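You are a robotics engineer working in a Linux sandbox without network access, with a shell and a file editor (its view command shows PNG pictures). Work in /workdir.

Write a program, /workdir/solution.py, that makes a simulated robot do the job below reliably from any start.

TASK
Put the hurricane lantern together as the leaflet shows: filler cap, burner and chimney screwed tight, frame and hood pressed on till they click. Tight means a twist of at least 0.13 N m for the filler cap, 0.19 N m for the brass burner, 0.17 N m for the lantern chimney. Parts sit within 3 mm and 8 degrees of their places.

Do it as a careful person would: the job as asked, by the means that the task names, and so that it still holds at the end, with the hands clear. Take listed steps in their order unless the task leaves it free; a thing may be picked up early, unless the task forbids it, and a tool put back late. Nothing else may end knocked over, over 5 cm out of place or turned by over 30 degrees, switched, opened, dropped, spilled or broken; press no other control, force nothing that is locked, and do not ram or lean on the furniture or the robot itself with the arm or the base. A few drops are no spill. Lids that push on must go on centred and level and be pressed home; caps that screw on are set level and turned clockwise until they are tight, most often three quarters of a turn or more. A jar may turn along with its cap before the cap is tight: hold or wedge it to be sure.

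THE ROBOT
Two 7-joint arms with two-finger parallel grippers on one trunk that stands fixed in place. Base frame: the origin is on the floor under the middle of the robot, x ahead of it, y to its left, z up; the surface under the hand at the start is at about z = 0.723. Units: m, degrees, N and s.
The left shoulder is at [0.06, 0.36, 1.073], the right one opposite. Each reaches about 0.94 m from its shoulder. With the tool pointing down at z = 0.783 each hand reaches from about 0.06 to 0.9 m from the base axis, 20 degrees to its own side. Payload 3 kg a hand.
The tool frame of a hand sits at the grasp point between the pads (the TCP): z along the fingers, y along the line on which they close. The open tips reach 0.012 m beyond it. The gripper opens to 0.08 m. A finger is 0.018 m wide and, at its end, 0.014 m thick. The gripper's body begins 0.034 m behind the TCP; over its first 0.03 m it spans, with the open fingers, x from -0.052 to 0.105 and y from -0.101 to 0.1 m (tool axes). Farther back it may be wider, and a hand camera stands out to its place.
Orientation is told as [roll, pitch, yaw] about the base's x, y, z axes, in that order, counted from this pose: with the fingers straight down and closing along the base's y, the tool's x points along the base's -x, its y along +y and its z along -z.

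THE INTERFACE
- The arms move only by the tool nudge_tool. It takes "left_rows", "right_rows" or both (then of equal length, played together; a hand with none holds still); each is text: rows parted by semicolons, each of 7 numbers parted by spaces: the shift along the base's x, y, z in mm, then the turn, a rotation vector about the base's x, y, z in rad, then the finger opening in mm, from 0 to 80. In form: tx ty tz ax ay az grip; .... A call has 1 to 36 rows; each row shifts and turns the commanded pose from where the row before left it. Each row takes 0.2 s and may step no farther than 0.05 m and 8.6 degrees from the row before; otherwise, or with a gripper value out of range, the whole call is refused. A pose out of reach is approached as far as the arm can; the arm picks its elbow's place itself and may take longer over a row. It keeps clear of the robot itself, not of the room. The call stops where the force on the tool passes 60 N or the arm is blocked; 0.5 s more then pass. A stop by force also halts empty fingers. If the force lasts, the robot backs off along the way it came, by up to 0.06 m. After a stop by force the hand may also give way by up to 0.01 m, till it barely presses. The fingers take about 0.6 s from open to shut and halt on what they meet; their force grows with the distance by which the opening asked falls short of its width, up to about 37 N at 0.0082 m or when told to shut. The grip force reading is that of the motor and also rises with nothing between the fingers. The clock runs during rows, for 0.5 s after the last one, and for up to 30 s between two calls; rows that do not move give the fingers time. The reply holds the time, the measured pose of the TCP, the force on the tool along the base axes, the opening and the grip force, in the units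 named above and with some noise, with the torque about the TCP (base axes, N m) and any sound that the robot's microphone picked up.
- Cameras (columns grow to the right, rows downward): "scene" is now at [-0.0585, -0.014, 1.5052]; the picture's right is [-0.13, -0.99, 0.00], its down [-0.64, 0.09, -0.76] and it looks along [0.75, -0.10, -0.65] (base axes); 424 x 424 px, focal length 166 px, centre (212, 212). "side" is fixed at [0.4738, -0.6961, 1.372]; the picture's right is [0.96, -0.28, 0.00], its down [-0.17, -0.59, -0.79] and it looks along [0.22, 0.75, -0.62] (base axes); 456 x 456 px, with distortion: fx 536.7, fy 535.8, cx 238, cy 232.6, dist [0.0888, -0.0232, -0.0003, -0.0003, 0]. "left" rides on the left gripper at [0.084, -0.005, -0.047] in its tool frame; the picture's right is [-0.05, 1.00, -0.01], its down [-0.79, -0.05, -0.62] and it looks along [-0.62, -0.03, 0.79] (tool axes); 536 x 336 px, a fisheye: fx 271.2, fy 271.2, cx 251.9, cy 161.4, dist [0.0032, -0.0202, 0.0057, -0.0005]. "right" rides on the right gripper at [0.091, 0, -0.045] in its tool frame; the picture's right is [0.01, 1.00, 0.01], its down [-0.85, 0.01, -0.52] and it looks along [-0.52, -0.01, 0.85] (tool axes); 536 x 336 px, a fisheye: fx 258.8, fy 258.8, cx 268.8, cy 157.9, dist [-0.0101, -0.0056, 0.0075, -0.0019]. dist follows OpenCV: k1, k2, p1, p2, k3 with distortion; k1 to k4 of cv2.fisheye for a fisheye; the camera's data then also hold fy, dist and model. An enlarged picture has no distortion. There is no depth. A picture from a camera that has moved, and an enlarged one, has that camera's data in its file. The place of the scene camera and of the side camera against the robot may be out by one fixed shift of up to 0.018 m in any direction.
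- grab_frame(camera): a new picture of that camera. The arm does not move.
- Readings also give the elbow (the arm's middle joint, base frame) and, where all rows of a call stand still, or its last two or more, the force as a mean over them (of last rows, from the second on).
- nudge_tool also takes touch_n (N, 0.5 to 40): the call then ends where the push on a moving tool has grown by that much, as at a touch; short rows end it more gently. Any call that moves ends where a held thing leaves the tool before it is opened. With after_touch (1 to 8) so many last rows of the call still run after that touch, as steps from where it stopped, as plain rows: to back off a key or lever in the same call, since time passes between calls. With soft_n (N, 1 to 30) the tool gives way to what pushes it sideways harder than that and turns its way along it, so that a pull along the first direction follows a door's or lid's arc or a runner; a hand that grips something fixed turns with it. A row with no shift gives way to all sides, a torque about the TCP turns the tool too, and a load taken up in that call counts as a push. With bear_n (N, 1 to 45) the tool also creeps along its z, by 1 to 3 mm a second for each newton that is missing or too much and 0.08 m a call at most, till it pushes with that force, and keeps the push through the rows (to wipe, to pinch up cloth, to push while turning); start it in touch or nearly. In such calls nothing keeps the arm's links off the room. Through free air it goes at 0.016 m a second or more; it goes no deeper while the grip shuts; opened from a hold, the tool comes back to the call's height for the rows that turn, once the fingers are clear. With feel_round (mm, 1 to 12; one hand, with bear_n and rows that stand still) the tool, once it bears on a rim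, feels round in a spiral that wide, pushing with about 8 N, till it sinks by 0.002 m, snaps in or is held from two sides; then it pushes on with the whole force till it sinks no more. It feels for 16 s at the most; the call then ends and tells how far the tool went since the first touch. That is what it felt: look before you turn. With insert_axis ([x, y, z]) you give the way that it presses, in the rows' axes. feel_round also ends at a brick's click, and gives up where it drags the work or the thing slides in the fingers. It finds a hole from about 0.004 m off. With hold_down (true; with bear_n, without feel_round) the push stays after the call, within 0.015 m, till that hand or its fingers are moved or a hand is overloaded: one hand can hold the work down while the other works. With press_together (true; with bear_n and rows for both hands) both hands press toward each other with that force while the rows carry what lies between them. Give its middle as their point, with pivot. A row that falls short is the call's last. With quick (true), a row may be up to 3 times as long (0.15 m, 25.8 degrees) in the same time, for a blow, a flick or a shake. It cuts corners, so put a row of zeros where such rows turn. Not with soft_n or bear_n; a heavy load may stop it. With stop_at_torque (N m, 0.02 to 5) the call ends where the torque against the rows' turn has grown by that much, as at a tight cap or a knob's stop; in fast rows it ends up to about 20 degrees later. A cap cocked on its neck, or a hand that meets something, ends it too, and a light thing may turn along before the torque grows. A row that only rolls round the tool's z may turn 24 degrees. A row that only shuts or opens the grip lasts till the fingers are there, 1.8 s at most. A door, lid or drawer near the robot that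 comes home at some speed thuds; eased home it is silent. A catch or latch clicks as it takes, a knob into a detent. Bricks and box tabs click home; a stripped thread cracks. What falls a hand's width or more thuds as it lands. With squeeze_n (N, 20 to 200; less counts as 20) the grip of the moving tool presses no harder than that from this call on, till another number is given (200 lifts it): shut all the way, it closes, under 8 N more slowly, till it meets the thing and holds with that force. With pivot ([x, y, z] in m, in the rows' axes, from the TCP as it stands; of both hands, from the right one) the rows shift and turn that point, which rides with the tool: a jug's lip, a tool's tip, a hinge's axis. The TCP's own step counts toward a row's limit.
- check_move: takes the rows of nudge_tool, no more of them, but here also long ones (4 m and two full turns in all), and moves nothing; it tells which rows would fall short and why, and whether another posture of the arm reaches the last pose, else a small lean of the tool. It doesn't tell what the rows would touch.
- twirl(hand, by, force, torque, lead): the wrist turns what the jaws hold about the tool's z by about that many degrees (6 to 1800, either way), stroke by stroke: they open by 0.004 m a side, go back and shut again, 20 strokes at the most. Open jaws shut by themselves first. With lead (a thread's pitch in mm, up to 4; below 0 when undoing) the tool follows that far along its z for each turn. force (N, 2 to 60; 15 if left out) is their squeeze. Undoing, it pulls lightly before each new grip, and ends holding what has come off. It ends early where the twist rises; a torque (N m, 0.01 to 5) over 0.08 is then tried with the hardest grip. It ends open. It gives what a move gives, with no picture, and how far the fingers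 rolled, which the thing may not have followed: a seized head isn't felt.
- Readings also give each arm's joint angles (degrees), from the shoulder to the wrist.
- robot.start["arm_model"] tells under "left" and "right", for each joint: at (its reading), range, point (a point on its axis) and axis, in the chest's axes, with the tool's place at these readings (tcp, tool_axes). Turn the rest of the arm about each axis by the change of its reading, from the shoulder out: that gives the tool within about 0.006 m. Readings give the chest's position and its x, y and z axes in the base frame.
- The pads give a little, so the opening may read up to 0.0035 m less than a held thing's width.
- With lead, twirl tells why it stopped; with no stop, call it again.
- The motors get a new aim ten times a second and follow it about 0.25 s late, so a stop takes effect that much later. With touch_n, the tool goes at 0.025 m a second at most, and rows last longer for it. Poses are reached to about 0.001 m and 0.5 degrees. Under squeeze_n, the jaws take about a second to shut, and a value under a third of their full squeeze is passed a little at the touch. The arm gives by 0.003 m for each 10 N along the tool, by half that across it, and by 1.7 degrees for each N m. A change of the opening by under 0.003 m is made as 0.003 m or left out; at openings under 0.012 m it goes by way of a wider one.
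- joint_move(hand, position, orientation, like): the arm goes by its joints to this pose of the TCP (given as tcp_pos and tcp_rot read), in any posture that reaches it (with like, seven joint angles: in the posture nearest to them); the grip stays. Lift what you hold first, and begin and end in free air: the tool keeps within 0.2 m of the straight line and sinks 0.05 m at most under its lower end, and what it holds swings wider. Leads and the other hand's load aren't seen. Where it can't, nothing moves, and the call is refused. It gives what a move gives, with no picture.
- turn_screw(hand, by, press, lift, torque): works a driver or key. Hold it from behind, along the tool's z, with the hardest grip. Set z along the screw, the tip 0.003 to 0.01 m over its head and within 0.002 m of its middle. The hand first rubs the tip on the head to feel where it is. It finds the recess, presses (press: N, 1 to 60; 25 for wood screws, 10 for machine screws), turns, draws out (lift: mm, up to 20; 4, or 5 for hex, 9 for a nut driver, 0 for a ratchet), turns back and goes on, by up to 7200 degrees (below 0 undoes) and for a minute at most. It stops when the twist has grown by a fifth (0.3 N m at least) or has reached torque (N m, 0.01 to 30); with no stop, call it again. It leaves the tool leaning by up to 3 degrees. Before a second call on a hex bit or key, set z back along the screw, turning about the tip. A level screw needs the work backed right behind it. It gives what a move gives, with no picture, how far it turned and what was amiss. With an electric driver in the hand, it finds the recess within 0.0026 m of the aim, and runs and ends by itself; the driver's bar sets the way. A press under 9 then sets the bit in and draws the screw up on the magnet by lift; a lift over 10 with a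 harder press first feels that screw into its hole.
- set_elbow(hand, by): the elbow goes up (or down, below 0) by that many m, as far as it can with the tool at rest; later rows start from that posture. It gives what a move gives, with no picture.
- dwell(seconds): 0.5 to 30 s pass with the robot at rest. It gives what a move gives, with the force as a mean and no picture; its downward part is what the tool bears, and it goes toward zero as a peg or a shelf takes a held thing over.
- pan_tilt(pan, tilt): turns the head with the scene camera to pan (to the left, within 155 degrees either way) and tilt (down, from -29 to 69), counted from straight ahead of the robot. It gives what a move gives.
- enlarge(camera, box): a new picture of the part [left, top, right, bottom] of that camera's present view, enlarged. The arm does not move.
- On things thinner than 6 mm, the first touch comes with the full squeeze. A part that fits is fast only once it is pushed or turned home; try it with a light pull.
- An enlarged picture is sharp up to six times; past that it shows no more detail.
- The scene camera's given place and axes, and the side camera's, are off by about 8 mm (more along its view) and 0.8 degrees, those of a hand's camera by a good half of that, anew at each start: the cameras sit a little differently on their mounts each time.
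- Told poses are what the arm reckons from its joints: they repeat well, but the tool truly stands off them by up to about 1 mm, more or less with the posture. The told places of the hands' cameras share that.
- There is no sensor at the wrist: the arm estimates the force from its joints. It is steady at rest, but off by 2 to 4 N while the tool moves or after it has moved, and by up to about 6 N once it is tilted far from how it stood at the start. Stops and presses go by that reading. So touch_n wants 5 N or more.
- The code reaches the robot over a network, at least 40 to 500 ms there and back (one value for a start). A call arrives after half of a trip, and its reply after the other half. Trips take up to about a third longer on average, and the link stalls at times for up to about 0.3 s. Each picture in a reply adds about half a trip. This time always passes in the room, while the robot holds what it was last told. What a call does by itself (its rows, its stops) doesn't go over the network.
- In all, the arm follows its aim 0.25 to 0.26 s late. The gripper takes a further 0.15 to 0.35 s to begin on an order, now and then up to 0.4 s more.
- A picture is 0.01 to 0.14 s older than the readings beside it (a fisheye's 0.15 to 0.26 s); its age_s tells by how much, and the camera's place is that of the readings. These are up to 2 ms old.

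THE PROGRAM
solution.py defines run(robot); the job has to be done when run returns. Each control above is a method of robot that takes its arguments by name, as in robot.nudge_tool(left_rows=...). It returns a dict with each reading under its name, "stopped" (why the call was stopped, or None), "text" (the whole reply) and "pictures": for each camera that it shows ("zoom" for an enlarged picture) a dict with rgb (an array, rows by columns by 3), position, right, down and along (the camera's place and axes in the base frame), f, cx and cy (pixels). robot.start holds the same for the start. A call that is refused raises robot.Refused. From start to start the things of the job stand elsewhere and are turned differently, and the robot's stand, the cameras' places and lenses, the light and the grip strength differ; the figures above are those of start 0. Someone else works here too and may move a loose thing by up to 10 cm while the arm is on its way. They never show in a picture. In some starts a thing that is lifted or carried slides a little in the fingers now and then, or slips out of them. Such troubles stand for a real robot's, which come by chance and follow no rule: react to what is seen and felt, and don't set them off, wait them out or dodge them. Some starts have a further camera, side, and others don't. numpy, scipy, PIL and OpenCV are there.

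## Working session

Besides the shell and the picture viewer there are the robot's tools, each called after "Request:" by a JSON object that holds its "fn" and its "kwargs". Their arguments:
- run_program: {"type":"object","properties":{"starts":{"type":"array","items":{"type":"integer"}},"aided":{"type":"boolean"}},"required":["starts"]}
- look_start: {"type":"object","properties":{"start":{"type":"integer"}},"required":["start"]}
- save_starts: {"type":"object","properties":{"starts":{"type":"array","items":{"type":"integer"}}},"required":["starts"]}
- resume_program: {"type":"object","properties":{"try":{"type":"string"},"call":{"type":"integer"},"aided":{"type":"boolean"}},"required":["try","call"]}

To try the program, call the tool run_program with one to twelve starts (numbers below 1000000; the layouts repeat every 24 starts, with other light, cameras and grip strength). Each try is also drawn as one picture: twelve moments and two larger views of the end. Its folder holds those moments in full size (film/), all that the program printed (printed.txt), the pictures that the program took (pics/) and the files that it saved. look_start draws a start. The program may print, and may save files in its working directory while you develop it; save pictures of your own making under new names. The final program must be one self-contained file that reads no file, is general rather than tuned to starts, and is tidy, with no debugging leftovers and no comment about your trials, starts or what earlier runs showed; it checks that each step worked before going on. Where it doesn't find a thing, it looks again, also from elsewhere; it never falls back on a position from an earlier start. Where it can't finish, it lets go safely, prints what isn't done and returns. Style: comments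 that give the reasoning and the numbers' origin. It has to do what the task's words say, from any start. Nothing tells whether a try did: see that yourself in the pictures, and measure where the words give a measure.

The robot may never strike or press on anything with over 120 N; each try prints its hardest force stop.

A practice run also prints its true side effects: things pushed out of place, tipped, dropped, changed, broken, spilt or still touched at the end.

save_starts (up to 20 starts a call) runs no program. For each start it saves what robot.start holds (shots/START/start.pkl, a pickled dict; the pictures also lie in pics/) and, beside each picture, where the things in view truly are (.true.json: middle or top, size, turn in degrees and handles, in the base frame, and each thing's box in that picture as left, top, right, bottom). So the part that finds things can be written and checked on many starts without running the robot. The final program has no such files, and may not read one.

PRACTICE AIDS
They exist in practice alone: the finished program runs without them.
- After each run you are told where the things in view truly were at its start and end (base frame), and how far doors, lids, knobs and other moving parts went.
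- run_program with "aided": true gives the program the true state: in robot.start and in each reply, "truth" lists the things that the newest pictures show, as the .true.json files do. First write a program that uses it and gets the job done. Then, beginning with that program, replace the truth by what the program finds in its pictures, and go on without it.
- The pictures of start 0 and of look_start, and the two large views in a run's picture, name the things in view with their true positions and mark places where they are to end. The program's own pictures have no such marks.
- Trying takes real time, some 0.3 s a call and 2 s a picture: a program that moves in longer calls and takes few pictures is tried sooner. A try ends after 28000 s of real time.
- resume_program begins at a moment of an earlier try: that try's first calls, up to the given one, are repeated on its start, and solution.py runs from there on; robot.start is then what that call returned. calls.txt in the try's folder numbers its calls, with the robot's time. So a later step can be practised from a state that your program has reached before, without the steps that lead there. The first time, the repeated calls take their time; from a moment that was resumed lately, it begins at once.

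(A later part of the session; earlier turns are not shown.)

```bash
cd /workdir && cat build.sh; cat src/a_geometry.py src/b_shapes.py
```

```text
#!/bin/bash
cd /workdir; (for f in src/[a-y]_*.py "$@"; do cat $f; echo; echo; done) > solution.py; python3 -m py_compile solution.py
import copy
import itertools
import re

import cv2
import numpy as np
from scipy.spatial import cKDTree
from scipy.spatial.transform import Rotation

# --------------------------------------------------------------------------------------
# Geometry. Lengths are in mm and angles in degrees, except where the robot is called.
# --------------------------------------------------------------------------------------

X, Y, Z = np.eye(3)
DOWN = np.diag([-1.0, 1.0, -1.0])  # the tool's axes at roll = pitch = yaw = 0


def unit(v):
    return v / (np.linalg.norm(v, axis=-1, keepdims=True) + 1e-12)


def rot(vector):
    return Rotation.from_rotvec(vector).as_matrix()


def rotvec(matrix):
    return Rotation.from_matrix(matrix).as_rotvec()


def about(axis, angle):
    return rot(np.asarray(axis, float) * np.radians(angle))


def angle_between(a, b):
    return float(np.degrees(np.arctan2(np.linalg.norm(np.cross(a, b)), np.dot(a, b))))


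def swing(a, b):
    """The smallest rotation that takes direction a to direction b."""
    axis = np.cross(a, b)
    if np.linalg.norm(axis) < 1e-9:
        axis = np.cross(a, X if abs(unit(a)[0]) < 0.9 else Y)
    return about(unit(axis), angle_between(a, b))


def heading(v):
    return float(np.degrees(np.arctan2(v[1], v[0])))


def wrap(angle):
    return (angle + 180.0) % 360.0 - 180.0


def tool_axes(yaw, lean=0.0):
    """Fingers down, then leaned about their closing line away from the hand's camera."""
    return about(Z, yaw) @ about(Y, -lean) @ DOWN


class Pose:
    """A rigid placement: origin p, axes in the columns of R."""

    def __init__(self, p=(0, 0, 0), R=np.eye(3)):
        self.p = np.array(p, float)
        self.R = np.array(R, float)

    def __matmul__(self, other):
        return Pose(self.p + self.R @ other.p, self.R @ other.R)

    def __call__(self, points):
        return np.asarray(points) @ self.R.T + self.p

    def local(self, points):
        return (np.asarray(points) - self.p) @ self.R

    def inverse(self):
        return Pose(-self.p @ self.R, self.R.T)

    def moved(self, shift):
        return Pose(self.p + shift, self.R)

    def turned(self, R, centre):
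        return Pose(centre + R @ (self.p - centre), R @ self.R)

    def toward(self, other, share):
        return Pose(self.p + share * (other.p - self.p),
                    rot(share * rotvec(other.R @ self.R.T)) @ self.R)

    def gap(self, other):
        """Distance and angle to another pose."""
        return (float(np.linalg.norm(other.p - self.p)),
                float(np.degrees(np.linalg.norm(rotvec(other.R @ self.R.T)))))

    @property
    def axis(self):
        return self.R[:, 2]

    @property
    def tilt(self):
        return angle_between(self.axis, Z)
# --------------------------------------------------------------------------------------
# Shapes. Every part is a set of turned bodies, so its outline and its creases can be
# worked out for any point of view.
# --------------------------------------------------------------------------------------

class Lathe:
    """A body of revolution. The profile (radius, height, is a visible crease) runs
    anticlockwise round the material."""

    def __init__(self, colour, profile, pose=Pose()):
        self.colour, self.pose = colour, pose
        self.profile = np.array(profile, float)
        self.r, self.z = self.profile[:, 0], self.profile[:, 1]
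        self.crease = self.profile[:, 2] > 0
        self.dr, self.dz = np.diff(self.r), np.diff(self.z)
        self.length = np.hypot(self.dr, self.dz)
        self.nr, self.nz = self.dz / self.length, -self.dr / self.length
        self.offset = self.nr * self.r[:-1] + self.nz * self.z[:-1]

    def placed(self, pose):
        return Lathe(self.colour, self.profile, pose @ self.pose)

    def scaled(self, scale):
        return Lathe(self.colour, self.profile * [scale, scale, 1], Pose(scale * self.pose.p, self.pose.R))

    def edges(self, eye, spacing):
        """Points and tangents of the outline and of the creases that face the eye."""
        e = self.pose.local(eye)
        rho, phi = np.hypot(e[0], e[1]) + 1e-9, np.arctan2(e[1], e[0])
        bias = self.nz * e[2] - self.offset
        last = len(self.length) - 1

        counts = np.rint(2 * np.pi * self.r / spacing).astype(int)
        ring = np.repeat(np.arange(len(counts)), counts)
        turn = 2 * np.pi * (np.arange(len(ring)) - (np.cumsum(counts) - counts)[ring]) / counts[ring]
        before, after = np.maximum(ring - 1, 0), np.minimum(ring, last)
        seen_before = (self.nr[before] * rho * np.cos(turn) + bias[before] > 0) & (ring > 0)
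        seen_after = (self.nr[after] * rho * np.cos(turn) + bias[after] > 0) & (ring <= last)
        convex = self.dr[before] * self.dz[after] - self.dz[before] * self.dr[after] > 0
        keep = np.where(self.crease[ring], seen_before | seen_after, convex & (seen_before != seen_after))
        ring, turn = ring[keep], turn[keep] + phi
        points = [np.c_[self.r[ring] * np.cos(turn), self.r[ring] * np.sin(turn), self.z[ring]]]
        tangents = [np.c_[-np.sin(turn), np.cos(turn), 0 * turn]]

        grazed = np.abs(bias) < np.abs(self.nr) * rho
        counts = np.rint(self.length / spacing).astype(int) * grazed
        side = np.repeat(np.arange(len(counts)), counts)
        along = (np.arange(len(side)) - (np.cumsum(counts) - counts)[side] + 0.5) / counts[side]
        r, z = self.r[side] + along * self.dr[side], self.z[side] + along * self.dz[side]
        for sign in (-1, 1):
            turn = phi + sign * np.arccos(-bias[side] / (self.nr[side] * rho))
            points.append(np.c_[r * np.cos(turn), r * np.sin(turn), z])
            tangents.append(unit(np.c_[self.dr[side] * np.cos(turn), self.dr[side] * np.sin(turn), self.dz[side]]))
        return self.pose(np.vstack(points)), np.vstack(tangents) @ self.pose.R.T

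    def hides(self, points, eye):
        """Which points have this body between them and the eye (rays against cones)."""
        p = self.pose.local(points)
        d = unit(self.pose.local(eye) - p)
        px, py, pz, dx, dy, dz = (v[:, None] for v in (*p.T, *d.T))
        k, w = self.nr ** 2, self.offset - self.nz * pz
        a = k * (dx * dx + dy * dy) - (self.nz * dz) ** 2 + 1e-12
        b = k * (px * dx + py * dy) + w * self.nz * dz
        root = np.sqrt(np.maximum(b * b - a * (k * (px * px + py * py) - w * w), 0))
        hidden = np.zeros(len(p), bool)
        for t in ((-b - root) / a, (-b + root) / a):
            r, z = np.hypot(px + t * dx, py + t * dy) - self.r[:-1], pz + t * dz - self.z[:-1]
            along = (r * self.dr + z * self.dz) / self.length ** 2
            on_face = (np.abs(r * self.nr + z * self.nz) < 0.01) & (along >= 0) & (along <= 1)
            hidden |= (on_face & (t > 0.5)).any(1)
        return hidden

    def surface(self, spacing):
        """Evenly spread points of the surface."""
        points = []
        for j, length in enumerate(self.length):
            for along in np.linspace(0, 1, 2 + int(length / spacing))[min(j, 1):]:
                r, z = self.r[j] + along * self.dr[j], self.z[j] + along * self.dz[j]
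                turn = np.linspace(0, 2 * np.pi, max(4, int(2 * np.pi * r / spacing)), endpoint=False)
                points.append(np.c_[r * np.cos(turn), r * np.sin(turn), np.full(len(turn), z)])
        return self.pose(np.vstack(points))


def ring(colour, inner, outer, low, high, pose=Pose()):
    return Lathe(colour, [(inner, low, 1), (outer, low, 1), (outer, high, 1), (inner, high, 1), (inner, low, 0)], pose)


def tube(colour, radius, path):
    """A bent tube as a chain of cylinders."""
    path = np.array(path, float)
    return [Lathe(colour, [(radius, 0, 0), (radius, np.linalg.norm(b - a), 0)], Pose(a, swing(Z, b - a)))
            for a, b in zip(path, path[1:])]


class Lines:
    """Bare straight edges, for things that are not turned."""
    colour = "clear"

    def __init__(self, lines):
        self.lines = np.array(lines, float)

    def edges(self, eye=None, spacing=None):
        first, run = self.lines[:, :1], np.diff(self.lines, axis=1)
        points = first + np.linspace(0.08, 0.92, 12)[:, None] * run
        return points.reshape(-1, 3), unit(run[:, 0]).repeat(12, 0)

    def surface(self, spacing):
        return self.edges()[0]


class Shape:
    """A rigid thing's form. Its origin is the middle of its foot, with z up along its axis.
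    Riders sit on it with play: they take up room and hide its edges, but tell nothing of its pose."""

    def __init__(self, bodies, is_round=True, riders=()):
        self.bodies, self.is_round, self.riders = bodies, is_round, riders
        surfaces = [body.surface(3.0) for body in bodies]
        self.cloud = np.vstack(surfaces)
        self.height = self.cloud[:, 2].max()
        self.middle = self.height / 2 * Z
        self.radius = np.hypot(self.cloud[:, 0], self.cloud[:, 1]).max()
        self.extent = np.linalg.norm(self.cloud - self.middle, axis=1).max()
        # Its most telling colour, and a dozen points that have it.
        colours = [body.colour for body in bodies]
        self.colour = next((colour for colour in ("blue", "brass") if colour in colours), "plain")
        swatch = np.vstack([points for points, colour in zip(surfaces, colours) if self.colour in (colour, "plain")])
        self.swatch = swatch[np.random.default_rng(0).choice(len(swatch), 12)]

    def scaled(self, scale):
        return Shape([body.scaled(scale) for body in self.bodies], self.is_round)

    def joined(self, other, pose, firmly=True):
        added = [body.placed(pose) for body in other.bodies]
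        return Shape(self.bodies + added, self.is_round, [*self.riders, *(() if firmly else added)])

    def core(self):
        """The bodies on its axis, which look the same however it is turned."""
        return Shape([body for body in self.bodies if np.hypot(*body.pose.p[:2]) < 5])

    def rest(self, R):
        """From the point of the ground under its middle to its origin, when it rests turned so."""
        return np.r_[-(R @ self.middle)[:2], -(self.cloud @ R[2]).min()]

    def unhidden(self, points, eye):
        seen = np.ones(len(points), bool)
        for body in self.bodies:
            if body.colour != "clear":
                seen[seen] = ~body.hides(points[seen], eye)
        return seen

    def edges(self, eye, spacing):
        edges = [body.edges(eye, spacing) for body in self.bodies if body not in self.riders]
        points, tangents = map(np.vstack, zip(*edges))
        seen = self.unhidden(points, eye)
        return points[seen], tangents[seen]


class Thing:
    """A shape at a pose; the pose is None while it is not known."""

    def __init__(self, shape, pose=None):
        self.shape, self.pose = shape, pose

    @property
    def middle(self):
        return self.pose(self.shape.middle)

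    @property
    def cloud(self):
        return self.pose(self.shape.cloud)

    def hides(self, points, eye):
        return ~self.shape.unhidden(self.pose.local(points), self.pose.local(eye))
```

```bash
cd /workdir && cat src/g_handling.py src/h_job.py
```

```text
# --------------------------------------------------------------------------------------
# Handling: choosing a grasp, picking a part up and lowering it into its seat.
# --------------------------------------------------------------------------------------

TOUCH = 6  # N, just over what the force reading wanders by on the move
# Where to try again if a part stops on a rim. The seats leave 0.5 to 1.4 mm of play.
HOPS = [0 * X] + [radius * about(Z, turn) @ X for radius, turns in (
    (0.9, (0, 180, 60, 240, 120, 300)), (1.7, (0, 180, 35, 215, 145, 325, 90, 270))) for turn in turns]


def awkwardness(arm, tools):
    """Other things being equal, the fingers point down and the camera is on the far side."""
    return [angle_between(tool.axis, -Z) / 60 + (wrap(heading(tool.R[:, 1]) - 90 - arm.bearing(tool.p)) / 130) ** 2
            for tool in tools]


class Fitter(Bench):
    def __init__(self, robot):
        super().__init__(robot)
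        self.origin = None  # where the part in the hand was taken from
        self.stray = 0 * X  # how far off the lantern's axis the next part's mate has come to rest

    # ---- planning

    def grasp_costs(self, arm, part, pose):
        """The tool poses of all grasps of a part that stands so, and their costs by azimuth and lean."""
        tools = [pose @ part.grasp(*way) for way in itertools.product(part.azimuths, part.leans)]
        costs = self.relief(part).costs(arm, tools, part.opening) + awkwardness(arm, tools)
        return tools, costs.reshape(len(part.azimuths), -1)

    def plan(self, part, goal, arms):
        """The arm and the grasp that suit both where a part is and where it is to go, and the goal
        turned about its axis as suits them. Only for the tank does that turn matter."""
        turns = wrap(part.azimuths - part.azimuths[:, None])
        costs = np.array([self.grasp_costs(arm, part, part.pose)[1][:, None] + self.grasp_costs(arm, part, goal)[1]
                          + abs(turns[..., None]) / 25 * (part is self.lantern) + 0.3 * (arm is not self.arm)
                          for arm in arms])
        if not costs.min() < 100:
            raise Trouble("no hand can get at it")
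        k, take, leave, lean = np.unravel_index(costs.argmin(), costs.shape)
        return arms[k], part.grasp(part.azimuths[take], part.leans[lean]), goal @ Pose(R=about(Z, turns[take, leave]))

    def seat(self, part, height):
        """Over the part's seat, with its foot at this height over the tank's."""
        return self.lantern.pose @ Pose([*part.seat.p[:2], height])

    def choose_spot(self):
        """Where to build: on the felt, near enough for one hand to work on it from straight above and for
        the other to reach it, and where the growing lantern bars the way to no part."""
        radius = self.lantern.shape.radius
        half = self.board.shape.cloud.max(0) - radius - 6
        spots = self.board.pose(grid(np.arange(-half[0], half[0], 6), np.arange(-half[1], half[1], 6), [0]))

        def gaps(points):
            return cKDTree(points[:, :2]).query(spots[:, :2], distance_upper_bound=120)[0] - radius

        # With the fingers straight down, a hand reaches 790 mm from its shoulder.
        near, far = np.sort([arm.distance(spots) for arm in self.arms], 0)
        costs = (np.maximum(near - 720, 0) / 25) ** 2 + (np.maximum(far - 760, 0) / 60) ** 2
        costs += 30 * ramp(gaps(np.vstack([thing.cloud for thing in self.standing(self.lantern)])), 30, 0) ** 4
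        top = self.lantern.shape.height
        for part in self.loose:
            options = []
            for arm in self.arms if part.pose else ():
                tools, own = self.grasp_costs(arm, part, part.pose)
                best = [k for k in own.argsort(None)[:25] if own.flat[k] < 10]
                for k in best:
                    points = tools[k](hand_points(part.opening))
                    low = points[points[:, 2] < spots[0, 2] + top + 8]
                    options.append(own.flat[k] + 10 * ramp(gaps(low), 20, -20) ** 2)
            costs += np.min(options, 0) if options else 0
            top = max(top, part.seat.p[2] + part.shape.height)
        spot = spots[costs.argmin()]
        # The filler neck faces the robot, and the frame will stand across the way that the hands come.
        return Pose(spot, about(Z, np.mean([arm.bearing(spot) for arm in self.arms]) - 90))

    # ---- picking up

    def pick(self, part, grasp):
        arm = self.arm
        arm.opening = part.opening
        tool = part.pose @ grasp
        self.travel(tool.moved((part.cloud[:, 2].max() + TIP + 10 - tool.p[2]) * Z))
        # A last look: someone may have moved the part, and the arm's error differs with its posture.
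        view = arm.look(part.middle, part.shape.extent + 12).past(*self.standing(part))
        found = fit(part.shape, [view], part.pose, shift=0.6, tilt=0.3)
        if found.support < 0.5 * part.clarity or found.pose.gap(part.pose)[0] > 3:
            raise Trouble("it has been moved")
        part.pose, tool = found.pose, found.pose @ grasp
        arm.move(tool.moved((arm.aim.p[2] - tool.p[2]) * Z))
        if part.name == "plate":  # only 2 mm of its rims stand over its stand's peg, so feel for that
            tool = tool.moved(-4 * Z)
        if arm.move(tool, step=4, touch_n=TOUCH):
            if arm.pose.p[2] > tool.p[2] + 7:
                raise Trouble("the fingers met something on the way down to it")
            arm.shift(0.4 * Z)
        arm.move(jaws=0, squeeze_n=part.squeeze)
        self.load, self.hold, self.origin = part, arm.pose.inverse() @ part.pose, part.pose
        self.hold.p[1] = grasp.inverse().p[1]  # the fingers centre it
        part.handled = True
        self.check_grip()
        arm.shift((8 if part is self.lantern else 20) * Z)
        self.check_hold()

    def check_grip(self):
        """The pads give, so the opening may read up to 3.5 mm under the part's width."""
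        if not max(1, self.load.width - 3.5) < self.arm.width < self.load.width + 3:
            raise Trouble("it is not in the fingers as it should be")

    def check_hold(self):
        """Measures how the part sits in the fingers: much as it was taken, unless it has slid."""
        self.check_grip()
        arm, shape = self.arm, self.load.shape
        guess = arm.pose @ self.hold
        views = [arm.look(guess(shape.middle), shape.extent + 12)]
        firm = fit(shape, views, guess, shift=0.5, tilt=1.5)
        slid = fit(shape, views, guess, blurs=(6, *WIDE), shift=4, tilt=10)
        self.hold = arm.pose.inverse() @ (slid if slid.support > 1.15 * firm.support else firm).pose

    @property
    def carried(self):
        return Thing(self.load.shape, self.arm.pose @ self.hold)

    # ---- putting down

    def release(self):
        self.load.pose = self.carried.pose
        self.arm.ease(jaws=max(self.load.opening, self.arm.width + 8))
        self.load = None
        self.arm.shift(25 * Z, step=8)

    def set_down(self, pose):
        self.travel(pose.moved(8 * Z) @ self.hold.inverse())
        self.arm.shift(-11 * Z, step=2, touch_n=TOUCH + 2)
        self.release()

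    def insert(self, part, R):
        """Lowers the part in the hand, turned so, till it is in its seat or can fall there."""
        arm = self.arm

        def tool(height):
            return Pose(self.seat(part, height)(self.stray), R) @ self.hold.inverse()

        def lower(hop):
            self.check_hold()
            self.follow_lantern([arm.look(self.seat(part, part.seat.p[2]).p, 80).past(self.carried)], shift=0.7)
            arm.move(tool(part.entry + 3).moved(hop))
            way = part.entry + 3 - part.lowered + (0 if part.off_axis else 2.5)
            arm.shift(-way * Z, step=2, touch_n=TOUCH)
            return self.carried.pose.p[2] - self.seat(part, part.lowered).p[2]

        self.travel(tool(part.entry + 12))
        tried = []
        for hop in HOPS:
            tried.append(lower(hop))
            if tried[-1] < min(2.2, (part.entry - part.lowered) / 2):
                break
            arm.move(tool(part.entry + 4).moved(hop))
        else:
            if not (part.twist or part.off_axis):  # these may yet drop in as they are turned or let go
                raise Trouble("it does not go in")
            lower(HOPS[np.argmax(np.array(tried) < min(tried) + 1)])
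        self.release()

    def move_tank(self):
        """Brings the tank to the spot to build on. From far off, a hand can only draw it nearer, and
        needs a second go to turn it."""
        tank, spot = self.lantern, self.choose_spot()
        for _ in range(4):
            distance, angle = tank.pose.gap(spot)
            if distance < 8 and angle < 12:
                return
            self.take_over(self.plan(tank, spot, self.arms)[0])
            _, grasp, goal = self.plan(tank, spot, [self.arm])
            self.pick(tank, grasp)
            self.set_down(goal)
            tank.pose = goal
            self.measure_lantern()
        raise Trouble("it does not stay where it is put")

    def take_over(self, arm, newest=None):
        """Each arm errs in its own way, so it measures the lantern for itself."""
        self.use(arm)
        if self.measured_by is not arm:
            self.measure_lantern(newest)

    def put_on(self, part):
        if not part.pose:
            raise Trouble("it is nowhere to be seen")
        # Held by one side, a part is let go with a finger close to what it goes over: no fault of the grasp.
        height = part.entry if part.off_axis else part.lowered
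        self.take_over(self.plan(part, self.seat(part, height), self.arms)[0])
        self.locate(part)
        _, grasp, goal = self.plan(part, self.seat(part, height), [self.arm])
        self.pick(part, grasp)
        self.insert(part, goal.R)

    def let_go(self):
        """Puts back what is in the hand, and draws the hand up."""
        arm = self.arm
        if self.load and arm.width > 1:
            arm.shift(10 * Z)
            self.set_down(self.origin)
        self.load = None
        arm.ease(jaws=arm.width + 8)
        arm.shift(30 * Z)
# --------------------------------------------------------------------------------------
# The job: each part in the leaflet's order is put on, made fast and checked.
# --------------------------------------------------------------------------------------

STROKE = 100  # degrees that the fingers can turn round the burner without meeting the filler cap
PITCH = 2.0
ATTEMPTS = 6


class Job(Fitter):
    def upright_tool(self, part, height, turn=0.0):
        """Fingertips at this height on the part's axis, closing along the line of the sockets."""
        yaw, bearing = heading(self.lantern.pose.R[:, 1]), self.arm.bearing(self.lantern.pose.p)
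        return Pose(self.seat(part, height + TIP).p, tool_axes(bearing + wrap(2 * (yaw - bearing)) / 2 + turn))

    def screw(self, part):
        """Turns the part clockwise, stroke by stroke, till it bears well over the twist asked for.
        The hand bears down meanwhile, so that the felt holds the tank. That slips at 0.015 to 0.02 N m
        for each newton, which also spares the thread."""
        self.take_over(self.nearer_arm(self.lantern.middle), part)
        arm, push, slipped = self.arm, 25, False
        for stroke in range(36):  # the longest thread takes 13 full ones
            foot = max(part.seat.p[2], part.lowered - stroke * PITCH * STROKE / 360)
            start = self.upright_tool(part, foot + part.turn_grip, STROKE / 2 + 4)
            arm.opening = part.turn_width + 10
            if slipped or not stroke:
                self.travel(start.moved(25 * Z))
            back = heading(start.R.T @ arm.aim.R[:, 0])
            arm.move(start @ Pose(R=about(Z, back)), start, turn=22, jaws=0, squeeze_n=200)
            if abs(arm.width + 0.7 - part.turn_width) > 2.8:
                raise Trouble("it is not on its neck")
            unloaded = arm.force
            arm.press(push, unloaded)
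            # The torque reading wanders by up to 0.3 N m over a stroke, so this stop is only a hint.
            tight = slipped or arm.roll(STROKE, 9, stop_at_torque=0.24)
            for _ in range(2):  # over a few degrees it wanders by 0.08 at the most
                if tight:
                    arm.press(push, unloaded)
                    tight = arm.roll(6, 1.5, stop_at_torque=part.twist + 0.1)
            arm.ease(jaws=part.turn_width + 10)
            slipped = self.follow_swing(Thing(part.shape, self.seat(part, foot))) > 3
            if tight or slipped:
                arm.shift(25 * Z, step=8)
            if tight:
                return
            if slipped:
                push = min(push + 6, 43)
                self.measure_lantern(part)
        raise Trouble("it does not get tight")

    def follow_swing(self, turned):
        """Finds how far the lantern has gone round, clockwise, with a part that was turned on it."""
        view = self.arm.look(self.lantern.middle, 90).past(turned)
        before = self.lantern.pose
        swung = [before.turned(about(Z, -turn), turned.pose.p) for turn in range(-9, STROKE + 9, 3)]
        self.lantern.pose = likeliest(self.lantern.shape, [view], swung)
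        self.follow_lantern([view], shift=(3, 3, FIXED))
        return wrap(heading(before.R[:, 0]) - heading(self.lantern.pose.R[:, 0]))

    def press_home(self, part):
        """Presses on the part's top with the fingertips, ever harder, till it has clicked."""
        self.take_over(self.nearer_arm(self.lantern.middle), part)
        arm = self.arm
        arm.opening = 20 if part.name == "frame" else 0  # on both sides of the collar, or on the knob
        start = self.upright_tool(part, part.lowered + part.shape.height + 5)
        self.travel(start.moved(10 * Z))
        arm.move(start)
        unloaded = arm.force
        if not arm.shift(-15 * Z, step=2, touch_n=TOUCH):
            raise Trouble("it is not on its seat")
        for push in range(12, 53, 8):  # a push fit takes 42 N at the most
            if not self.link.clicks:
                arm.press(push, unloaded, rounds=2)
        arm.move(arm.pose, start.moved(15 * Z))
        if not self.link.clicks:
            raise Trouble("it does not click")

    def coax(self, part):
        """The plate and the guard fall the last of their way, out of the fingers' reach, and may catch
        on one side. That side is pushed: the plate's down, the guard's inward, off the plate's rim."""
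        self.take_over(self.nearer_arm(self.lantern.middle), part)
        arm, inward = self.arm, unit(part.pose.axis * [1, 1, 0])
        edge = part.pose(2 * part.shape.middle) - part.shape.radius * swing(Z, part.pose.axis) @ inward
        if part.name == "guard":  # it drops in after 3 mm, and would meet the globe after 8
            first, last = edge - 13 * inward - 6 * Z, edge - 3.8 * inward - 6 * Z
        else:
            first, last = edge + 3 * inward + 5 * Z, np.r_[(edge + 3 * inward)[:2], self.seat(part, 0).p[2]]
            last[2] += part.seat.p[2] + part.shape.height
        tools = [Pose(first - TIP * R[:, 2], R) for turn in (0, 180) for lean in (0, 8)
                 for R in [tool_axes(heading(inward) + turn, lean)]]
        arm.opening = 0
        self.travel(tools[np.argmin(self.relief(part).costs(arm, tools, 0) + awkwardness(arm, tools))])
        arm.shift(last - first, step=1, touch_n=TOUCH)
        arm.shift(first - last, step=2)

    def inspect(self, part, leeway=2.0):
        """Looks for the part on the lantern, from two sides. Tells whether it is "home" (or no more than
        leeway over it), "askew" or "missing"."""
        views = [view.past(self.lantern) for view in self.measure_lantern(part)]
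        home = self.lantern.pose @ part.seat
        found = max((fit(part.shape, views, home.moved(high * Z), tilt=3) for high in (0, 5, 12)),
                    key=lambda found: found.support)
        if found.support < 0.55 * part.clarity:
            return "missing"
        part.pose = found.pose
        *aside, high = found.pose(2 * part.shape.middle) - home(2 * part.shape.middle)  # its top shows best
        return "home" if high < leeway and np.hypot(*aside) < 2.7 and found.pose.tilt < 5 else "askew"

    def add(self, part):
        """Puts a part on, unless an earlier attempt has done so, makes it fast and checks that it is home.
        From then on it counts as part of the lantern."""
        to_go = part.lowered - part.seat.p[2] if part.twist or part.clicks else 0
        state = self.inspect(part, 2.0 + to_go) if part.handled else "missing"
        if state == "missing" or (state == "askew" and not part.off_axis):
            self.link.clicks = 0
            self.put_on(part)
        if part.twist:
            self.screw(part)
        if part.clicks and not self.link.clicks:
            self.press_home(part)
        state = self.inspect(part)
        for _ in range(4):
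            if state == "askew" and part.off_axis:
                self.coax(part)
                state = self.inspect(part)
        if state != "home":
            raise Trouble(f"it is {state}")
        self.lantern.shape = self.lantern.shape.joined(part.shape, part.seat, firmly=part.twist or part.clicks)
        self.loose.remove(part)
        self.stray = self.lantern.pose.local(part.middle) * [1, 1, 0] * (part.name in ("cone", "plate", "globe"))

    def persist(self, name, step):
        """Tries a step till it works. After a mishap: let go, and look the table over afresh."""
        for attempt in range(ATTEMPTS):
            try:
                if attempt:
                    self.let_go()
                if not self.board:
                    self.set_up(SURVEYS[attempt % 2])
                elif attempt:
                    self.survey(SURVEYS[(attempt - 1) % 2])
                return step()
            except Trouble as trouble:
                print(f"{name}: {trouble}")
        raise Trouble(name)

    def assemble(self):
        self.persist("tank", self.move_tank)
        while self.loose:
            self.persist(self.loose[0].name, lambda: self.add(self.loose[0]))


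def run(robot):
    job = Job(robot)
    try:
        job.assemble()
        print("The lantern is together.")
    except Trouble:
        print("Not put on:", ", ".join(part.name for part in job.loose) or "any part")
    for _ in range(3):
        try:
            job.let_go()
            return job.park(job.arm)
        except Trouble as trouble:
            print(f"drawing the hands back: {trouble}")
```

```bash
cd /workdir && cat dev/dbg.py dev/opt.py dev/lib.py dev/ed.py dev/lg.sh dev/sum.sh dev/brief.sh dev/sc.py dev/ov.py dev/res.sh dev/t4.py; ls runs | tail -30
```

```text
import pickle, time, sys, traceback, io, base64, zlib
np.set_printoptions(precision=2,suppress=True,linewidth=200)
NAMES={'tank':'lantern tank','cap':'filler cap','burner':'brass burner','wick':'wick holder','cone':'burner cone','plate':'globe plate','globe':'glass globe','guard':'wire guard','frame':'lantern frame','chimney':'lantern chimney','hood':'lantern hood'}
TRUTH={}; SPENT={}; LOG=open('log.txt','w'); NCALL=[0]; JOB=[None]; T0=time.time(); RESUME=None; STOP_AFTER=None
def log(*a): print(*a,file=LOG,flush=True)
def tstr(*ns): return ' | '.join(f"T:{n} {[round(v*1000) for v in t['centre']]} y{t['yaw']:.0f} t{t['tilt']} z{[round(v*1000) for v in t['foot_top_z']]}" for n in ns for t in [TRUTH.get(NAMES[n])] if t)
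def who(k=2):
    o=[]; f=sys._getframe(k)
    while f:
        n=f.f_code.co_name
        if n[0] not in '_<' and n not in('call','play','move','shift','fit_lantern','follow_lantern'): o.append(n)
        f=f.f_back
    return o
_call=Link.call
def _dcall(self,name,**k):
    if not TRUTH: TRUTH.update({t['name']:t for t in self.robot.start.get('truth',[])})
    NCALL[0]+=1
    t0=time.time(); r=_call(self,name,**k); t0=time.time()-t0; SPENT[name]=SPENT.get(name,0)+t0
    TRUTH.update({t['name']:t for t in r.get('truth',[])})
    if name not in('enlarge','grab_frame'):
        extra=[l for l in r['text'].split('\n') if not re.match(r'(t:|stops so far|left_|right_|chest|head pan|left joints|right joints)',l)]
        hs=[k['hand']] if 'hand' in k else [h for h in('left','right') if h+'_rows' in k]
        o={a:b for a,b in k.items() if not a.endswith('rows') and a!='hand'}
        s=' '.join(f"{h[0]} {np.array(r[h+'_tcp_pos'])*1000} {np.array(r[h+'_tcp_rot'])} F{np.array(r[h+'_wrist_force'])} Mz{r[h+'_wrist_torque'][2]} w{1000*r[h+'_gripper_width']:.1f}" for h in hs if h+'_tcp_pos' in r)
        log(f"  #{NCALL[0]} {who()[0]} t{r.get('t'):.0f}/{t0:.1f}",o or '',re.sub(r'\s+',' ',s),extra or '')
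    elif 'heard' in r['text']: log('  heard in picture',re.findall('heard.*',r['text']))
    return r
Link.call=_dcall
_look=Arm.look; _vinit=View.__init__
def _dvinit(self,picture,*a):
    _vinit(self,picture,*a); self.picture=picture; self.n=NCALL[0]
View.__init__=_dvinit
def _dlook(self,point,radius,*a,**k):
    v=_look(self,point,radius,*a,**k)
    z=dict(v.picture); z['png']=cv2.imencode('.png',z.pop('rgb'))[1]; j=JOB[0]
    z.update(tag='/'.join(who()[:3]),part=j.loose[0].name if j.loose else '',cam=self.name,call=NCALL[0],tool=(self.pose.p,self.pose.R),width=self.width,mount=self.mount.error.copy(),
             boxes=[(b.pose.p,b.pose.R,b.low,b.high) for b in v.blockers],truth={n:TRUTH.get(m) for n,m in NAMES.items()},point=point)
    with open('shots.pkl','ab') as f: pickle.dump(z,f)
    return v
Arm.look=_dlook
_fit=fit
def _dfit(shape,views,guess,*a,**k):
    F=_fit(shape,views,guess,*a,**k); w=who(); j=JOB[0]
    if w[0]=='find_parts': return F
    n=next((p.name for p in [j.lantern,*j.loose] if p.shape is shape),'?'); t=TRUTH.get(NAMES.get(n)); e=''
    if t: e='err%s t%d'%(np.round(np.r_[F.pose(shape.middle*(n!='tank'))[:2],F.pose(shape.cloud)[:,2].min()]-1000*np.r_[t['centre'][:2],t['foot_top_z'][0]],1),t['tilt'])
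    log(' fit',w[0],n,np.round(F.pose.p,1),'d',np.round(F.pose.p-guess.p,1),'tilt %.1f'%F.pose.tilt,'' if shape.is_round else 'yaw %.1f'%heading(F.pose.R[:,0]),'sup %.2f'%F.support,e)
    with open('fits.pkl','ab') as f:
        pts=[]
        for v in views:
            P,_=shape.edges(F.pose.local(v.camera.p)/F.scale,max(1,shape.extent/20)); W=F.pose(P*F.scale); pts.append((v.n,np.float32(v.project(W[v.shows(W)]))))
        pickle.dump(dict(call=NCALL[0],who=w[0],name=n,pts=pts,sup=F.support,pose=(F.pose.p,F.pose.R),guess=(guess.p,guess.R)),f)
    return F
fit=_dfit
def trace(cls,name,show=lambda j,r,*a:''):
    f=getattr(cls,name)
    def _g(self,*a,**k):
        log('>>',name,*[p.name for p in a if hasattr(p,'name')],'(%.0fs)'%(time.time()-T0))
        try: r=f(self,*a,**k)
        except Trouble as e: log('!! TROUBLE',name,e,tstr(*[p.name for p in a if isinstance(p,Part)])); raise
        s=show(self,r,*a)
        if s: log('<<',name,s)
        return r
    setattr(cls,name,_g)
def _perr(p):
    t=TRUTH.get(NAMES[p.name])
    return '%s %s'%(p.name,'none' if not p.pose else '?' if not t else '%.0f t%.0f/%d'%(np.linalg.norm(p.middle-1000*np.array(t['centre'])),p.pose.tilt,t['tilt']))
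trace(Job,'find_parts',lambda j,r,*a:' | '.join(map(_perr,j.loose)))
trace(Job,'calibrate',lambda j,r,arm:'%s %.4f'%(arm.mount.error,r))
trace(Job,'choose_spot',lambda j,r:str(r.p))
trace(Job,'plan',lambda j,r,p,*a:'%s lean %.0f'%(r[0].name,angle_between(r[1].axis,-Z)*np.sign(-r[1].R[2,0]+1e-9)))
for _n in('locate','pick','insert','screw','press_home','let_go','survey','set_down'): trace(Job,_n)
trace(Job,'inspect',lambda j,r,p,*a:'%s high %s off %s tilt %.1f %s'%(p.name,r,np.round((p.pose or Pose()).p-(j.lantern.pose@p.seat).p,1),(p.pose or Pose()).tilt,tstr('tank',p.name)))
def checkpoint(name,job):
    G=globals(); robot=job.link.robot
    class P(pickle.Pickler):
        def persistent_id(s,o):
            if o is robot: return 'robot'
            if o is job.link.readings: return 'readings'
            if isinstance(o,type) and G.get(o.__name__) is o: return o.__name__
        def reducer_override(s,o): return (Shape,(o.bodies,o.is_round,o.riders)) if isinstance(o,Shape) else NotImplemented
    with open(f'ck_{name}.pkl','wb') as f: P(f).dump((NCALL[0],TRUTH,job))
    log('CHECKPOINT',name,'call',NCALL[0])
def restore(robot):
    class U(pickle.Unpickler):
        def persistent_load(s,i): return robot if i=='robot' else robot.start if i=='readings' else globals()[i]
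    NCALL[0],t,state=U(io.BytesIO(zlib.decompress(base64.b85decode(RESUME)))).load(); TRUTH.update(t); return state
class Halt(Exception): pass
_persist=Job.persist
def _dpersist(self,name,step):
    self.link.call('dwell',seconds=.5); checkpoint(name,self); _persist(self,name,step)
    if name==STOP_AFTER: raise Halt
Job.persist=_dpersist
_run=run; _jinit=Job.__init__
def _djinit(self,robot):
    JOB[0]=self
    if RESUME:
        self.__dict__.update(restore(robot).__dict__)
        if self.board: Job.move_tank=lambda s:None
    else: _jinit(self,robot)
Job.__init__=_djinit
def run(robot):
    try: _run(robot)
    except Halt: pass
    except Exception: log(traceback.format_exc()); print(traceback.format_exc()[-600:])
    log('END %.0fs'%(time.time()-T0),{k:round(v) for k,v in SPENT.items()}); print('calls',NCALL[0],'%.0fs'%(time.time()-T0))
ATTEMPTS=3
import glob,sys,pickle,time
sys.path.insert(0,'/workdir/dev')
for _f in sorted(glob.glob('/workdir/src/[a-y]_*.py')): exec(compile(open(_f).read(),_f,'exec'))
from mont import mont
np.set_printoptions(precision=2,suppress=True,linewidth=170)
def overlay(view,shape,pose,col=(255,0,0),im=None,k=1,sp=None):
    if im is None: im=cv2.resize((255*(view.rgb/255)**.75).astype('uint8'),None,fx=k,fy=k,interpolation=cv2.INTER_CUBIC)
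    P,_=shape.edges(pose.local(view.camera.p),sp or max(.8,shape.extent/25)); W=pose(P); W=W[view.shows(W)]
    for u,v in (view.project(W)+.5)*k-.5: cv2.circle(im,(int(round(u*8)),int(round(v*8))),6,col,-1,cv2.LINE_AA,3)
    return im
def load(run):
    out=[]
    with open(sorted(glob.glob(f'/workdir/runs/{run}*'))[0]+'/shots.pkl','rb') as f:
        while True:
            try: out.append(pickle.load(f))
            except EOFError: return out
def mkview(s,mount=None):
    if mount is None: mount=Mount(); mount.error=s['mount'].copy()
    v=View(dict(s,rgb=cv2.imdecode(s['png'],1)),mount,[Box(Pose(p,R),a,b) for p,R,a,b in s['boxes']]); v.s=s; return v
def ckpt(run,name):
    import io,types
    d=sorted(glob.glob(f'/workdir/runs/{run}*'))[0]; n=int(d.split('start')[-1])%24
    robot=types.SimpleNamespace(start=pickle.load(open(f'/workdir/shots/{n}/start.pkl','rb')))
    class U(pickle.Unpickler):
        def persistent_load(s,i): return robot if i=='robot' else robot.start if i=='readings' else globals()[i]
    return U(open(f'{d}/ck_{name}.pkl','rb')).load()[2]
def sub(f,a,b):
    import glob
    f=glob.glob(f'/workdir/src/{f}_*.py')[0] if len(f)==1 else f
    s=open(f).read(); assert s.count(a)==1,(f,a,s.count(a)); open(f,'w').write(s.replace(a,b))
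def between(f,a,b,new):
    import glob
    f=glob.glob(f'/workdir/src/{f}_*.py')[0] if len(f)==1 else f
    s=open(f).read(); assert s.count(a)==1,(f,a,s.count(a)); i=s.index(a); j=s.index(b,i+1) if b else len(s); open(f,'w').write(s[:i]+new+s[j:])
#!/bin/bash
cd /workdir; d=$(ls -d runs/$1* | head -1)
sed -e "s/; the commanded pose now lies on the row's line, as far along as the tool got//; s/the force on the tool changed by as much as was asked/TOUCH/; s/the torque grew by the amount asked; the commanded pose is now the measured one/TORQUE/; s/  */ /g; s/'//g; s/\[ /[/g; s/ \]/]/g; s/stopped in //; s/ (left hand)//; s/ (right hand)//; s/{touch_n: .} //; s/{squeeze_n: 200} //; s/{stop_at_torque: [0-9.]*} //" $d/log.txt
#!/bin/bash
# short account of a run
/workdir/dev/lg.sh $1 | python3 -c "
import sys,re
o='';hops=0;st=''
for l in sys.stdin:
    l=l.strip()
    if l.startswith('CHECK'): print(o); o=l[11:].replace('call ','#')+':'
    elif l.startswith('<< plan'): pl=l[8]+l.split()[-1]
    elif l.startswith('>> pick'): o+=' '+pl
    elif l.startswith('fit lower'): o+='v'
    elif re.match(r'#\d+ roll',l): o+='T' if 'TORQUE' in l else '.'
    elif l.startswith('<< inspect'): o+=' '+re.search(r'high (.*tilt \S+)',l)[1]
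    elif l.startswith('<< find_parts'): o+=' found['+' '.join(x for x in l[14:].split(' | ') if not re.match(r'\w+ [0-4] ',x))+']'
    elif l.startswith('!!'): o+=' !!'+l[11:]
    elif l.startswith('>> survey'): o+=' SURVEY'
    elif l.startswith('END'): o+=' '+l
    m=re.match(r'(#\d+ \w+).* w[\d.]+ (\[.*)',l)
    if m and not re.fullmatch(r'\[\"?row \d+: (TOUCH|TORQUE)\"?\]',m[2]): o+=' '+m[1]+m[2][:150]
print(o)"
#!/bin/bash
for d in /workdir/runs/$1*; do b=$(basename $d); echo "== $b $(/workdir/dev/sum.sh $b | sed -e 's/ off \[[^]]*\] tilt [0-2]\.[0-9]//g; s/ home//; s/#[0-9]* press[_home]*\[heard: snap[^]]*\]/snap/; s/END.*//; s/ found\[\]//g' | grep -v "^\w* #[0-9]*: [lr]-\?[0-9]*v\?\( snap\)\?\([.T]*TT\)\? *$" | grep . | cut -c1-${2:-420})"; done
# per-stroke account: sc.py RUN part
from lib import *
import subprocess
run,part=sys.argv[1:3]; L=subprocess.run(['./lg.sh',run],capture_output=True,text=True).stdout.split('\n')
S={s['call']:s for s in load(run) if s['part']==part and s['tag'].startswith(('screw','lower','follow_swing'))}
ev={}
for l in L:
    m=re.match(r' #(\d+) (\w+) \S+ \w \[(.*?)\] \[(.*?)\] F\[(.*?)\] Mz(\S+) w(\S+) ?(.*)',l)
    if m: ev[int(m[1])]=(m[2],float(m[4].split()[2]),float(m[5].split()[2]),float(m[6]),'T' if 'TORQUE' in m[8] else '')
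prev=None
for c in sorted(S):
    t=S[c]['truth']; 
    if prev:
        o=''
        for k in range(prev+1,c):
            if k in ev and ev[k][0]=='roll' and ev[k-1][0]!='ease': o+=' [F%.0f M%.2f roll%.0f%s F%.0f M%.2f]'%(ev[k-1][2],ev[k-1][3],ev[k-1][1]-ev[k][1],ev[k][4],ev[k][2],ev[k][3])
        p=S[prev]['truth']; dt=wrap(p['tank']['yaw']-t['tank']['yaw'])
        print(c,'rel %.0f tank %.0f z%.0f'%(wrap(p[part]['yaw']-t[part]['yaw']-dt),dt,1000*(t[part]['foot_top_z'][0]-t['tank']['foot_top_z'][0])),o)
    prev=c
# ov.py RUN regex(on "call who name") [size]
from lib import *
d=sorted(glob.glob(f'/workdir/runs/{sys.argv[1]}*'))[0]; S={s['call']:s for s in load(sys.argv[1])}; ims=[];lab=[]
with open(d+'/fits.pkl','rb') as f:
    while True:
        try: F=pickle.load(f)
        except EOFError: break
        tag=f"{F['call']} {F['who']} {F['name']}"
        if re.search(sys.argv[2],tag) and not any(l.startswith(tag) for l in lab):
            for n,uv in F['pts']:
                im=(255*(cv2.imdecode(S[n]['png'],1)/255)**.75).astype('uint8')
                for u,v in uv: cv2.circle(im,(int(round(u*8)),int(round(v*8))),9,(255,0,0),-1,cv2.LINE_AA,3)
                ims.append(im[::-1,::-1]); lab.append(tag+' %.2f'%F['sup'])
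size=int(sys.argv[3]) if len(sys.argv)>3 else 400; print(len(ims))
mont(ims[:20],'a.png',min(len(ims),max(1,1700//size)),size=size,labels=lab)
#!/bin/bash
# res.sh RUN NAME : append checkpoint to solution.py
cd /workdir; d=$(ls -d runs/$1* | head -1)
python3 -c "
import base64,zlib
print('RESUME=%r'%base64.b85encode(zlib.compress(open('$d/ck_$2.pkl','rb').read())))" >> solution.py
echo $d; grep "CHECKPOINT $2 " $d/log.txt; wc -c solution.py
from t1 import *
import lib
for k in map(int,sys.argv[1:]):
    f=pickle.load(open(f'found_{k}.pkl','rb')); T=load(CAL[k]['dir'])[-1]['truth']; b=Job(FakeRobot(k)); b.lantern,*b.loose=make_parts(f['scale']); b.lantern.pose=Pose(*f['tank'])
    rim,st=make_board(f['scale']); b.board=Thing(rim,Pose(*f['board'])); b.stands=Thing(st,b.board.pose)
    for p in b.loose:
        t=T[p.name]; p.pose=Pose(*f['parts'][p.name]) if t['tilt']>3 or p.name=='frame' else Pose(np.r_[t['centre'][:2],t['foot_top_z'][0]]*1000)
        if p.shape.is_round and t['tilt']>3: p.pose.R=about(Z, heading(p.pose.axis) + 90) @ about(X, p.pose.tilt)
    t0=time.time(); spot=b.choose_spot(); o=['%d spot %s d %s gap %.0f %.0fs'%(k,spot.p[:2].round(),[round(a.distance(spot.p)) for a in b.arms],min(np.linalg.norm((t.cloud-spot.p)[:,:2],axis=1).min() for t in b.standing(b.lantern))-60,time.time()-t0)]
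    def show(p,goal):
        try: a,g,G=b.plan(p,goal,b.arms)
        except Trouble: o.append('!!!!'+p.name); return goal
        b.arm=a; c=b.relief(p).costs(a,[p.pose@g,G@g],p.opening); lean=angle_between(g.axis,-Z)*np.sign(-g.R[2,0]+1e-9)
        if c.sum()>1.5 or p.name in('tank','frame'): o.append('%s %s l%.0f y%.0f>%.0f c%.1f+%.1f'%(p.name,a.name[0],lean,*(wrap(heading((P@g).R[:,1])-90) for P in(p.pose,G)),*c))
        return G
    for _ in range(4):
        d,an=b.lantern.pose.gap(spot)
        if d<8 and an<12: break
        b.lantern.pose=show(b.lantern,spot)
    for p in list(b.loose):
        show(p,b.seat(p,p.entry if p.off_axis else p.lowered)); b.lantern.shape=b.lantern.shape.joined(p.shape,p.seat); b.loose.remove(p)
    print(' | '.join(o),'%.0fs'%(time.time()-t0),flush=True)
019_start39
019_start40
019_start41
019_start42
019_start43
019_start44
019_start45
019_start46
019_start47
020_start20
021_start8
022_start8
023_start8
024_start8
025_start10
025_start13
025_start22
025_start3
025_start4
025_start6
026_start0
026_start1
026_start11
026_start12
026_start13
026_start2
026_start22
026_start5
026_start7
026_start9
```

```bash
cd /workdir/dev && for r in 026_start12 026_start7 026_start1; do echo == $r; python3 sc.py $r cap; done; echo; python3 sc.py 026_start12 burner
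```

```text
== 026_start12
92 rel 52 tank 13 z37  [F25 M-0.02 roll68T F-2 M0.11] [F24 M0.10 roll6 F23 M0.15]
104 rel -10 tank 0 z37  [F27 M0.07 roll6 F29 M0.09]
111 rel 8 tank 84 z37  [F28 M0.24 roll100 F30 M0.29]
125 rel -13 tank 1 z37  [F38 M0.18 roll2T F4 M0.23] [F36 M0.25 roll1T F5 M0.25]
169 rel 98 tank 0 z37  [F22 M0.19 roll100 F22 M0.09]
175 rel 92 tank -1 z36  [F26 M0.17 roll100 F19 M0.17]
181 rel 90 tank 0 z36  [F22 M0.15 roll100 F22 M0.16]
189 rel 60 tank 6 z35  [F20 M0.13 roll72T F-1 M0.07] [F24 M0.06 roll6 F24 M0.19]
203 rel 24 tank 1 z35  [F28 M-0.02 roll4T F-1 M0.06] [F27 M-0.04 roll5T F-2 M0.06]
== 026_start7
88 rel 86 tank 1 z36  [F22 M0.03 roll100 F14 M0.18]
96 rel 50 tank -1 z36  [F22 M-0.08 roll57T F2 M0.05] [F21 M0.00 roll6 F20 M0.14]
101 rel 99 tank 0 z36  [F22 M0.05 roll100 F17 M0.21]
108 rel 105 tank 9 z35  [F26 M0.14 roll100 F23 M0.23]
120 rel 6 tank 0 z35  [F30 M0.17 roll6 F28 M0.12]
125 rel 94 tank 0 z35  [F29 M-0.05 roll100 F21 M0.13]
139 rel -2 tank 26 z35  [F27 M0.04 roll27T F1 M0.08] [F27 M-0.03 roll1T F3 M0.14] [F27 M0.15 roll6 F28 M0.19]
156 rel -4 tank 1 z35  [F36 M0.13 roll2T F4 M0.05] [F40 M0.08 roll1T F5 M0.12]
== 026_start1
88 rel 96 tank -1 z35  [F24 M-0.19 roll100 F21 M-0.04]
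95 rel 85 tank -2 z35  [F22 M-0.28 roll80T F4 M-0.05] [F22 M-0.08 roll6 F21 M-0.07]
100 rel 97 tank 0 z34  [F22 M-0.21 roll100 F22 M-0.18]
105 rel 99 tank 0 z34  [F24 M-0.21 roll100 F22 M-0.06]
110 rel 100 tank 0 z33  [F24 M-0.06 roll100 F22 M-0.19]
115 rel 101 tank 0 z33  [F21 M-0.10 roll100 F22 M-0.26]
121 rel 99 tank 0 z32  [F26 M0.03 roll100 F23 M-0.05]
126 rel 54 tank 35 z32  [F21 M-0.04 roll100 F20 M0.01]
139 rel 0 tank 0 z32  [F30 M-0.10 roll1T F3 M-0.12] [F31 M-0.13 roll0T F4 M-0.15]

233 rel 102 tank -1 z38  [F21 M0.21 roll100 F22 M0.25]
241 rel 58 tank -3 z38  [F23 M0.05 roll49T F-2 M0.32] [F21 M0.30 roll6 F21 M0.31]
246 rel 101 tank 1 z37  [F21 M0.11 roll100 F19 M0.14]
254 rel 50 tank -2 z37  [F20 M0.10 roll52T F-0 M0.28] [F23 M0.28 roll6 F22 M0.20]
261 rel 38 tank -1 z37  [F22 M-0.03 roll30T F-1 M0.15] [F23 M0.19 roll6 F24 M0.11]
267 rel 93 tank 0 z37  [F22 M0.19 roll99 F23 M0.03]
275 rel 63 tank -1 z36  [F22 M0.06 roll64T F-3 M0.28] [F24 M0.25 roll6 F22 M0.10]
281 rel 100 tank 0 z36  [F23 M0.26 roll100 F24 M0.21]
286 rel 106 tank 0 z35  [F21 M0.33 roll100 F21 M0.20]
292 rel 89 tank 0 z35  [F24 M0.26 roll100 F22 M0.17]
298 rel 92 tank -1 z34  [F21 M0.26 roll100 F23 M0.29]
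311 rel 9 tank 16 z34  [F26 M0.07 roll30T F0 M0.17] [F21 M0.19 roll4T F-0 M0.19] [F28 M0.18 roll1T F0 M0.31]
```

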